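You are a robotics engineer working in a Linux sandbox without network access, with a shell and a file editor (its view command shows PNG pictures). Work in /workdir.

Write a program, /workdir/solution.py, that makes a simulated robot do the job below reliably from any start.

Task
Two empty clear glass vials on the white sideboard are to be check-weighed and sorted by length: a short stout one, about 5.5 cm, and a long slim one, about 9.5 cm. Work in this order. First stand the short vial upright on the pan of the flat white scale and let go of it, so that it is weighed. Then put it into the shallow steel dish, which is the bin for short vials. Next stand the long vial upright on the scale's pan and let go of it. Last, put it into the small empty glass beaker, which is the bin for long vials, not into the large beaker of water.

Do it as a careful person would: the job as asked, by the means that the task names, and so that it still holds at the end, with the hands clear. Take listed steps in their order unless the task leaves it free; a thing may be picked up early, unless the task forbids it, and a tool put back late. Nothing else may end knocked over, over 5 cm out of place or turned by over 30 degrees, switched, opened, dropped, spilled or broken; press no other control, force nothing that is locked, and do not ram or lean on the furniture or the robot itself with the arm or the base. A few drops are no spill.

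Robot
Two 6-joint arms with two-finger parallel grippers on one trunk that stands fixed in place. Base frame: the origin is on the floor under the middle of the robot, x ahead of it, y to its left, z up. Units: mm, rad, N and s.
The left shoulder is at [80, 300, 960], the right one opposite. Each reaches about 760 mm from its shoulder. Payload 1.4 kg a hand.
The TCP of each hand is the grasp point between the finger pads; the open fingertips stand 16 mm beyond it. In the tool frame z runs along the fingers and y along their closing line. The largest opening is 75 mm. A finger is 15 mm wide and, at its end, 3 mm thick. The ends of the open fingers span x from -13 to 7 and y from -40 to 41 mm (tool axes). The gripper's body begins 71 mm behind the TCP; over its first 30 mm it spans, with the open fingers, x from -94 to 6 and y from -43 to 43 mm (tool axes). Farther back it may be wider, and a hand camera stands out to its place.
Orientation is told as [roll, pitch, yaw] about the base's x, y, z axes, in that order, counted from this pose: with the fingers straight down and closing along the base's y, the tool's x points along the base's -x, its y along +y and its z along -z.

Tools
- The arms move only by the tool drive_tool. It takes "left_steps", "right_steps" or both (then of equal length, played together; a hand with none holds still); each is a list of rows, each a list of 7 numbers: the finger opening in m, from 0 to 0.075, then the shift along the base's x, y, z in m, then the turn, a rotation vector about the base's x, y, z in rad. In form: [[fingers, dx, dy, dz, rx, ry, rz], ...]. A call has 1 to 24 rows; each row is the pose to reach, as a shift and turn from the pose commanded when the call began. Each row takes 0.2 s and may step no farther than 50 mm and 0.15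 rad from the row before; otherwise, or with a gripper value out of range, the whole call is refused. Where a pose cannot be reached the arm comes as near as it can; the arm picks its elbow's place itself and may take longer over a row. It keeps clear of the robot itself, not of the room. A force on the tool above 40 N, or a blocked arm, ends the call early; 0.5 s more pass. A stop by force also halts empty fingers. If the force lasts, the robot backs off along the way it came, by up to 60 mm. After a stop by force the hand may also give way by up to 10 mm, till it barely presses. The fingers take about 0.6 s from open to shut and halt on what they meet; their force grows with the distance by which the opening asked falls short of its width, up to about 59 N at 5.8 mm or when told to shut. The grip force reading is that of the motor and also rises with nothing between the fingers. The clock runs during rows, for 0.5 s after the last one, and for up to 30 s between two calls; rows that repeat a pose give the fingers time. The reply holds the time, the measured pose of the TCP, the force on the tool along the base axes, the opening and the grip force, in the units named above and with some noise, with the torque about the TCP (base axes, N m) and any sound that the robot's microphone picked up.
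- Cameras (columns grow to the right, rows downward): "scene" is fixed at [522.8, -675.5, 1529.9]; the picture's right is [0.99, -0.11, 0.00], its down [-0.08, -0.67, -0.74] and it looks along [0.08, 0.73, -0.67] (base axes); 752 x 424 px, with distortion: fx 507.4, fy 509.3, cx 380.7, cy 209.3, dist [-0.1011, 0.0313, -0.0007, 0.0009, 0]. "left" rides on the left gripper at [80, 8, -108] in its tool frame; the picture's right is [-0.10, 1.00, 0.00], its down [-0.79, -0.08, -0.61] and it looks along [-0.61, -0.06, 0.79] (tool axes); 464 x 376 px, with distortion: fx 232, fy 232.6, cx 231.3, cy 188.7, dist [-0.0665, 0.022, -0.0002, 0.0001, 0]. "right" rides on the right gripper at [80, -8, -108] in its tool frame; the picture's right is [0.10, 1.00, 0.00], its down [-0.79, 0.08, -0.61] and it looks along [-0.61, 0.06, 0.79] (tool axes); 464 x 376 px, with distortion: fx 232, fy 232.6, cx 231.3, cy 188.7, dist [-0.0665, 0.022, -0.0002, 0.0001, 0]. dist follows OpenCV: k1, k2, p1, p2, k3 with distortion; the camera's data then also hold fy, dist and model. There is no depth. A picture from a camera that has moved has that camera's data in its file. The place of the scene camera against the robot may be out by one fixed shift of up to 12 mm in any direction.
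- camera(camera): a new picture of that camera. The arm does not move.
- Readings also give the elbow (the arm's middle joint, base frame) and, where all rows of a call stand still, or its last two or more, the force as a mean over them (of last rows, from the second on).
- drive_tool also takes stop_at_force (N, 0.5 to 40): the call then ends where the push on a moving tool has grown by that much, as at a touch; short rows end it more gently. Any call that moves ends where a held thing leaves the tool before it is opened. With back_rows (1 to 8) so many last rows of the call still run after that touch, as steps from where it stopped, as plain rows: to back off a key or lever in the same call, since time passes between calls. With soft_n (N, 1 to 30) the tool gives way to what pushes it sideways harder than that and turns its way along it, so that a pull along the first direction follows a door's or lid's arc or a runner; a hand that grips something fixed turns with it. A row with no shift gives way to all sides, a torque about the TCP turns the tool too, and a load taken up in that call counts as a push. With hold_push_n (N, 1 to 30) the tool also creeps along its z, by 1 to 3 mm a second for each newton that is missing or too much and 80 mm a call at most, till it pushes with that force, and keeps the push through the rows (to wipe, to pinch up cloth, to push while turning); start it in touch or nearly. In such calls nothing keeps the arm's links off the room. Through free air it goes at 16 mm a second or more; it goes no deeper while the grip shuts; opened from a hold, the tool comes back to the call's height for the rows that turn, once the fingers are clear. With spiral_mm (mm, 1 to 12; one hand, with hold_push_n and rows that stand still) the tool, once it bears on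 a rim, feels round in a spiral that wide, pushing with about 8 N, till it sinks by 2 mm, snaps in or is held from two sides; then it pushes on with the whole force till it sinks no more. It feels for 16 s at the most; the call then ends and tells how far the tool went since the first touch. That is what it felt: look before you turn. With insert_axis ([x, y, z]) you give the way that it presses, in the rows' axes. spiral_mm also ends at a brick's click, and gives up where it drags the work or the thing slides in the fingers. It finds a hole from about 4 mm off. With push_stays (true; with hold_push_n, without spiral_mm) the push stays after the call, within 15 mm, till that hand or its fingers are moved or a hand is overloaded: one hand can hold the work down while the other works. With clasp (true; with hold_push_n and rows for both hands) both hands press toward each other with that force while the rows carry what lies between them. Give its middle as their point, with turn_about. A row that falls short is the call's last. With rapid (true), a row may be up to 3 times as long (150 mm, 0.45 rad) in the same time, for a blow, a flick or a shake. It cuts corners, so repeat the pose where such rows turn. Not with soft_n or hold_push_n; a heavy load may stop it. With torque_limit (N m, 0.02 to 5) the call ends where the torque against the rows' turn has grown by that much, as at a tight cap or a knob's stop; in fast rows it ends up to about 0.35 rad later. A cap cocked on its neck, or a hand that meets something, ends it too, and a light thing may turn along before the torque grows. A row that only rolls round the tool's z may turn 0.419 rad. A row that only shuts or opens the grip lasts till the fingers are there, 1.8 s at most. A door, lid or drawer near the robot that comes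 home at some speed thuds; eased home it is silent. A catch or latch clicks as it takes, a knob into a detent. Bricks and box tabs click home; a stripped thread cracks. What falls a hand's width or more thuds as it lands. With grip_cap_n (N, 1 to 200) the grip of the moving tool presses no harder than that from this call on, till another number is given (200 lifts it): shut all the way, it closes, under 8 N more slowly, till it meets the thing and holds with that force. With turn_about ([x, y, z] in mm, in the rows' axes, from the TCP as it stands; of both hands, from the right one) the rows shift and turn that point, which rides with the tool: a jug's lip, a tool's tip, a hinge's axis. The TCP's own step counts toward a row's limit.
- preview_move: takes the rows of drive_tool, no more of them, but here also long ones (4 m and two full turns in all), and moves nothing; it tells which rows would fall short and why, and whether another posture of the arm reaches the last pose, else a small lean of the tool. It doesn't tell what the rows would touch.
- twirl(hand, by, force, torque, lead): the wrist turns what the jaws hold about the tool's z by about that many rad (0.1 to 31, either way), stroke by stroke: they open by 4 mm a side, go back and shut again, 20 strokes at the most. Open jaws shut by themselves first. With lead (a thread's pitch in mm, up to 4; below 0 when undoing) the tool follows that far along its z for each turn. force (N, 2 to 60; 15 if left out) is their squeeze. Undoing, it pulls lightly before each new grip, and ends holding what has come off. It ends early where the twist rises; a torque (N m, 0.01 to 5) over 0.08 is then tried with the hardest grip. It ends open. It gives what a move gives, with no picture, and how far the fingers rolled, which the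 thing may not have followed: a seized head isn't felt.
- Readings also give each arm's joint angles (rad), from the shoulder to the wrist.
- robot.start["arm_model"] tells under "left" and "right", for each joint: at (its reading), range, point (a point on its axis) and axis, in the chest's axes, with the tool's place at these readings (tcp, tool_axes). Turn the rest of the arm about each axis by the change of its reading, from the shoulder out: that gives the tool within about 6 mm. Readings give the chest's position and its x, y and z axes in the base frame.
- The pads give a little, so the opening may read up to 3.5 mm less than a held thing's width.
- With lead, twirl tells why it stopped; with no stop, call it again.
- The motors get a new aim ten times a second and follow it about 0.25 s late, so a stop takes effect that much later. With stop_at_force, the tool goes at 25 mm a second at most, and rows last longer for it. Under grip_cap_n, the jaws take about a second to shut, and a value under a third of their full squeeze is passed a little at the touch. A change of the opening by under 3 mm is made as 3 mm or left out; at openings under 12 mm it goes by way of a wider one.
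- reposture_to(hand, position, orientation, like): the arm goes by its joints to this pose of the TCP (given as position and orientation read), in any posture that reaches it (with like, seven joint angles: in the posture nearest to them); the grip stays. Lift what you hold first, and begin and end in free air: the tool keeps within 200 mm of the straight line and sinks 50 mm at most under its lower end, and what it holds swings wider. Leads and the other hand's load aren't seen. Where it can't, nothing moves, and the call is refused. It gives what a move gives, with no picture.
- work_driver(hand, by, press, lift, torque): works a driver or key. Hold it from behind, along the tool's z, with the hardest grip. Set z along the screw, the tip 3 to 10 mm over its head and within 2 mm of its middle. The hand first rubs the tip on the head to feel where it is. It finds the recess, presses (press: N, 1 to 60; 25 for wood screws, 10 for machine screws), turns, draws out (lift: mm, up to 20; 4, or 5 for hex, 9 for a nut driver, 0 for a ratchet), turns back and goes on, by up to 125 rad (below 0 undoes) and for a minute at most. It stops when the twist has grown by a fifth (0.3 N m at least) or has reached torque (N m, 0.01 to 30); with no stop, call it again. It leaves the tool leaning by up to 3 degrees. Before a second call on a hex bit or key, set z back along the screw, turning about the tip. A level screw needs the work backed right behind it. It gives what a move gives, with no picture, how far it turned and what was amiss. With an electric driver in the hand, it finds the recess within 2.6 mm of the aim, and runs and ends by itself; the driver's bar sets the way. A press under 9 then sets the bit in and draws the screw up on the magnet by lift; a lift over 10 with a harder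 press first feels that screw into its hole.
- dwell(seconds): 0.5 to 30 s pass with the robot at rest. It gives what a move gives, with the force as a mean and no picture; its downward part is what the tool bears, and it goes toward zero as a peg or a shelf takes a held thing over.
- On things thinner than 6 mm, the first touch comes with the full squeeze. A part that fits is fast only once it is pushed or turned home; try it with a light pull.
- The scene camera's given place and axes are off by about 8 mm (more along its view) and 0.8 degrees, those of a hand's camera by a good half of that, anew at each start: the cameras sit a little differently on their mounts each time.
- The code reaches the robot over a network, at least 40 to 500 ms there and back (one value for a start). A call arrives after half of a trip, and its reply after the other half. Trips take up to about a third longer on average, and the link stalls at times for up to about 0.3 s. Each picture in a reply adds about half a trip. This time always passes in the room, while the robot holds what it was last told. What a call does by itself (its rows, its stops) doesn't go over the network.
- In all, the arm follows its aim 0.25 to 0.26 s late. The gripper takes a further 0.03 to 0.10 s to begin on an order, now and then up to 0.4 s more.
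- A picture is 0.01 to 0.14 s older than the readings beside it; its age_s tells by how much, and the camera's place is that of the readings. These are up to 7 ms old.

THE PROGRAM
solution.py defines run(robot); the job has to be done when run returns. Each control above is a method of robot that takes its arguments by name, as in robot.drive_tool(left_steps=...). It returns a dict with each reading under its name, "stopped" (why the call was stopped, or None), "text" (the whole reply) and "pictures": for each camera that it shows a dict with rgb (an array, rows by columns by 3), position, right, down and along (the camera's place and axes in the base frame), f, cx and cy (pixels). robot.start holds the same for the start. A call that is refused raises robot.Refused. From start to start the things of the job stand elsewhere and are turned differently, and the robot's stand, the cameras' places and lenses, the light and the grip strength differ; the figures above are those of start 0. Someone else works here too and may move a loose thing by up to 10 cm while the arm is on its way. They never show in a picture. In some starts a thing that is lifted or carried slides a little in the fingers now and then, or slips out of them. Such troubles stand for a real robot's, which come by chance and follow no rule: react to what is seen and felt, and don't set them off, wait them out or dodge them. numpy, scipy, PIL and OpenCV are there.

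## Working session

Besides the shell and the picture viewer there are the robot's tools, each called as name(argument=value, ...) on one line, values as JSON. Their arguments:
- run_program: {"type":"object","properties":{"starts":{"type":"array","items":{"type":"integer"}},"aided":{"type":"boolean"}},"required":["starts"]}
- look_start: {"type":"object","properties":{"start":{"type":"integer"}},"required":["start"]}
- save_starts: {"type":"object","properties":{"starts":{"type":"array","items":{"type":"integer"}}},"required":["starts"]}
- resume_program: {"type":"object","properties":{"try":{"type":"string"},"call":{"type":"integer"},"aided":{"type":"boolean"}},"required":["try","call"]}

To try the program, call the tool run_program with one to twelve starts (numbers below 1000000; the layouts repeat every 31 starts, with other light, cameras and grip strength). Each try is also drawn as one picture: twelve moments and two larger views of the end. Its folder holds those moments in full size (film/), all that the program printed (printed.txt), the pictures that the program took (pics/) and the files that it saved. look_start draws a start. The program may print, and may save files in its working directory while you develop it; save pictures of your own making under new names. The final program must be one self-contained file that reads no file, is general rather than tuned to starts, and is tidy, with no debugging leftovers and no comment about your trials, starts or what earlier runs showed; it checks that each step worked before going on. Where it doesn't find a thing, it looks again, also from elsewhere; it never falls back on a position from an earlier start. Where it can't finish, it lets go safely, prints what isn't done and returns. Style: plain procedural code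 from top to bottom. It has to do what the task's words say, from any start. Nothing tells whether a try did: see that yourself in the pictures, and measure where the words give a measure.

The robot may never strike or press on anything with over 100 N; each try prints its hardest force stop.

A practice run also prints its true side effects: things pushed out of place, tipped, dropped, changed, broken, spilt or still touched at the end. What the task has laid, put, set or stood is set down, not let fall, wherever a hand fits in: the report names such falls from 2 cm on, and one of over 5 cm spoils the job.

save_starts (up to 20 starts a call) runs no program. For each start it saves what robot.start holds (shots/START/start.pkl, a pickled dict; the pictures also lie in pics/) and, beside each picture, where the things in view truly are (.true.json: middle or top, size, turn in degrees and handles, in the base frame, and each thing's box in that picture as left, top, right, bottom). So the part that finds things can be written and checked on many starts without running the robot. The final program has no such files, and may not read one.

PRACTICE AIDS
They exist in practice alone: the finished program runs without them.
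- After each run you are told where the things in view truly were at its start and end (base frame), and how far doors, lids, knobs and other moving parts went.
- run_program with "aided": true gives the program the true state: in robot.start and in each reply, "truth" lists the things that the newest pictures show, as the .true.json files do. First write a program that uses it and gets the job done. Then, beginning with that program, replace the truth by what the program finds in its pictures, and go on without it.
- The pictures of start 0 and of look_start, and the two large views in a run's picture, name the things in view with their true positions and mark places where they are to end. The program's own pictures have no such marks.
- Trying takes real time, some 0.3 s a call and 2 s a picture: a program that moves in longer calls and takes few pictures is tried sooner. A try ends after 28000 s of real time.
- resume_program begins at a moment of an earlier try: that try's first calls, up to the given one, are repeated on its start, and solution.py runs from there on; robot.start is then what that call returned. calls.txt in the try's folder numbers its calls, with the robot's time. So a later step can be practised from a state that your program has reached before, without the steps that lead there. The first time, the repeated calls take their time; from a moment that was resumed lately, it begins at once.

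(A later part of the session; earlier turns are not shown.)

View /tmp/m.png

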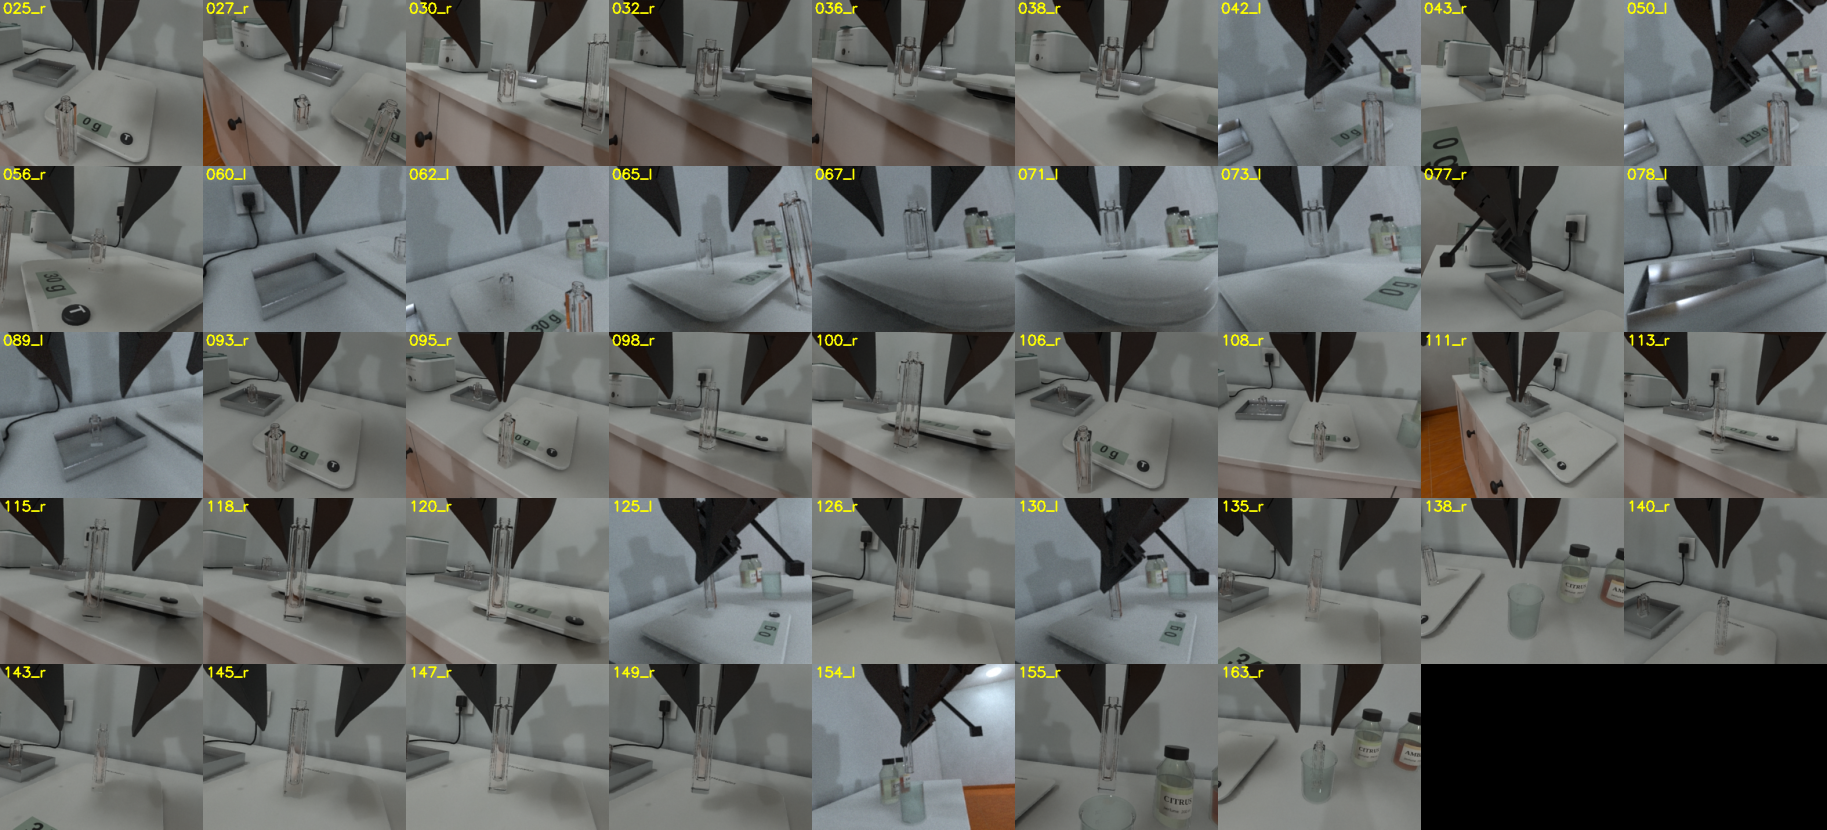

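View /workdir/runs/034_start97/film.png

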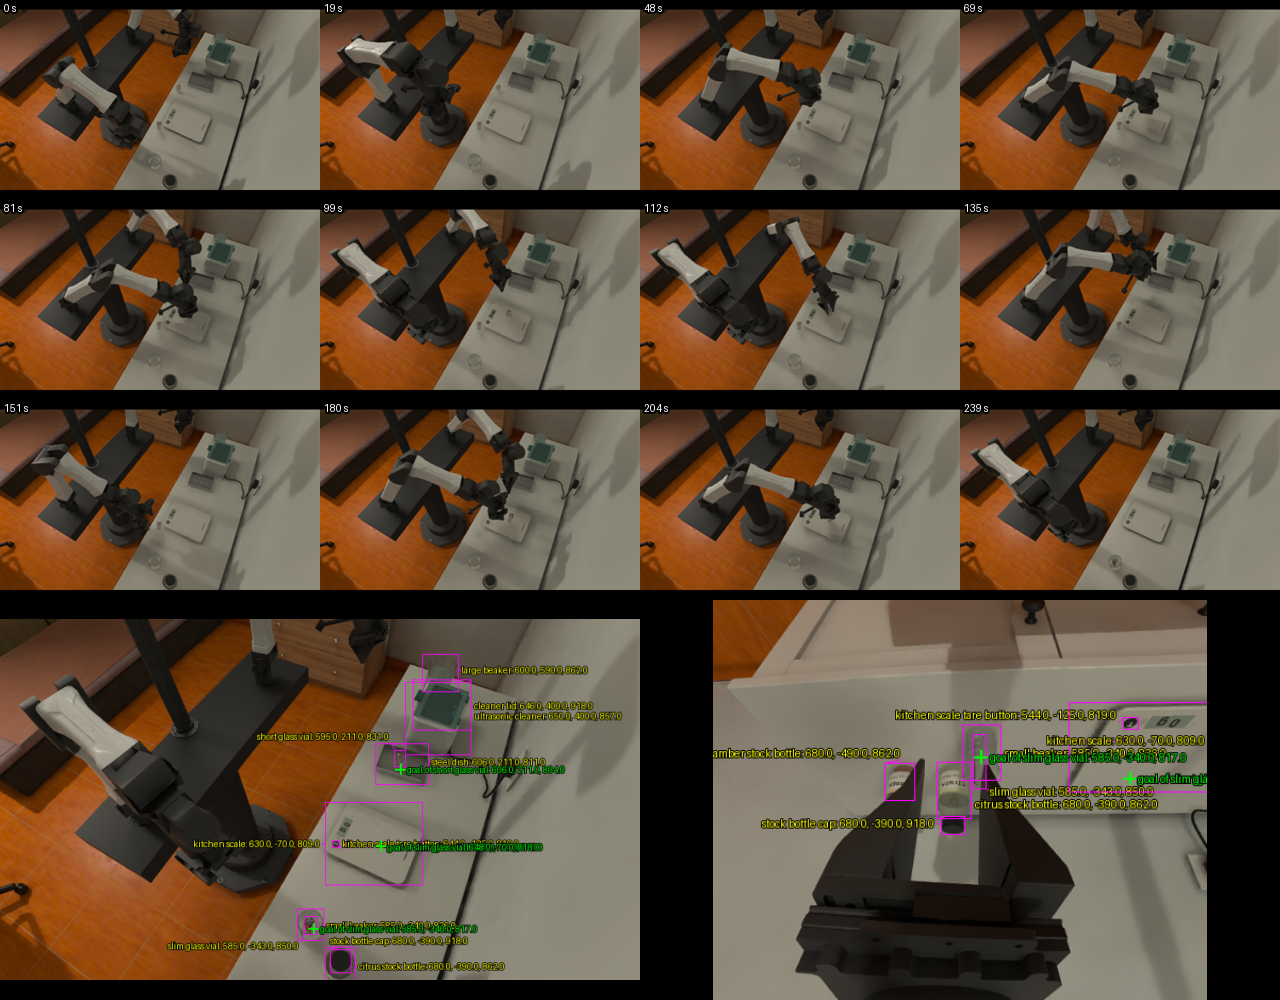

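```bash
cd /workdir && md5sum solution.py && wc -l solution.py && python3 -m py_compile solution.py && echo compiled && grep -nE "open\(|np\.load|pickle|imread|imwrite|truth|\.save\(" solution.py | head
```

```text
e98e20769a015bd7861e744e867f0761  solution.py
1635 solution.py
compiled
```

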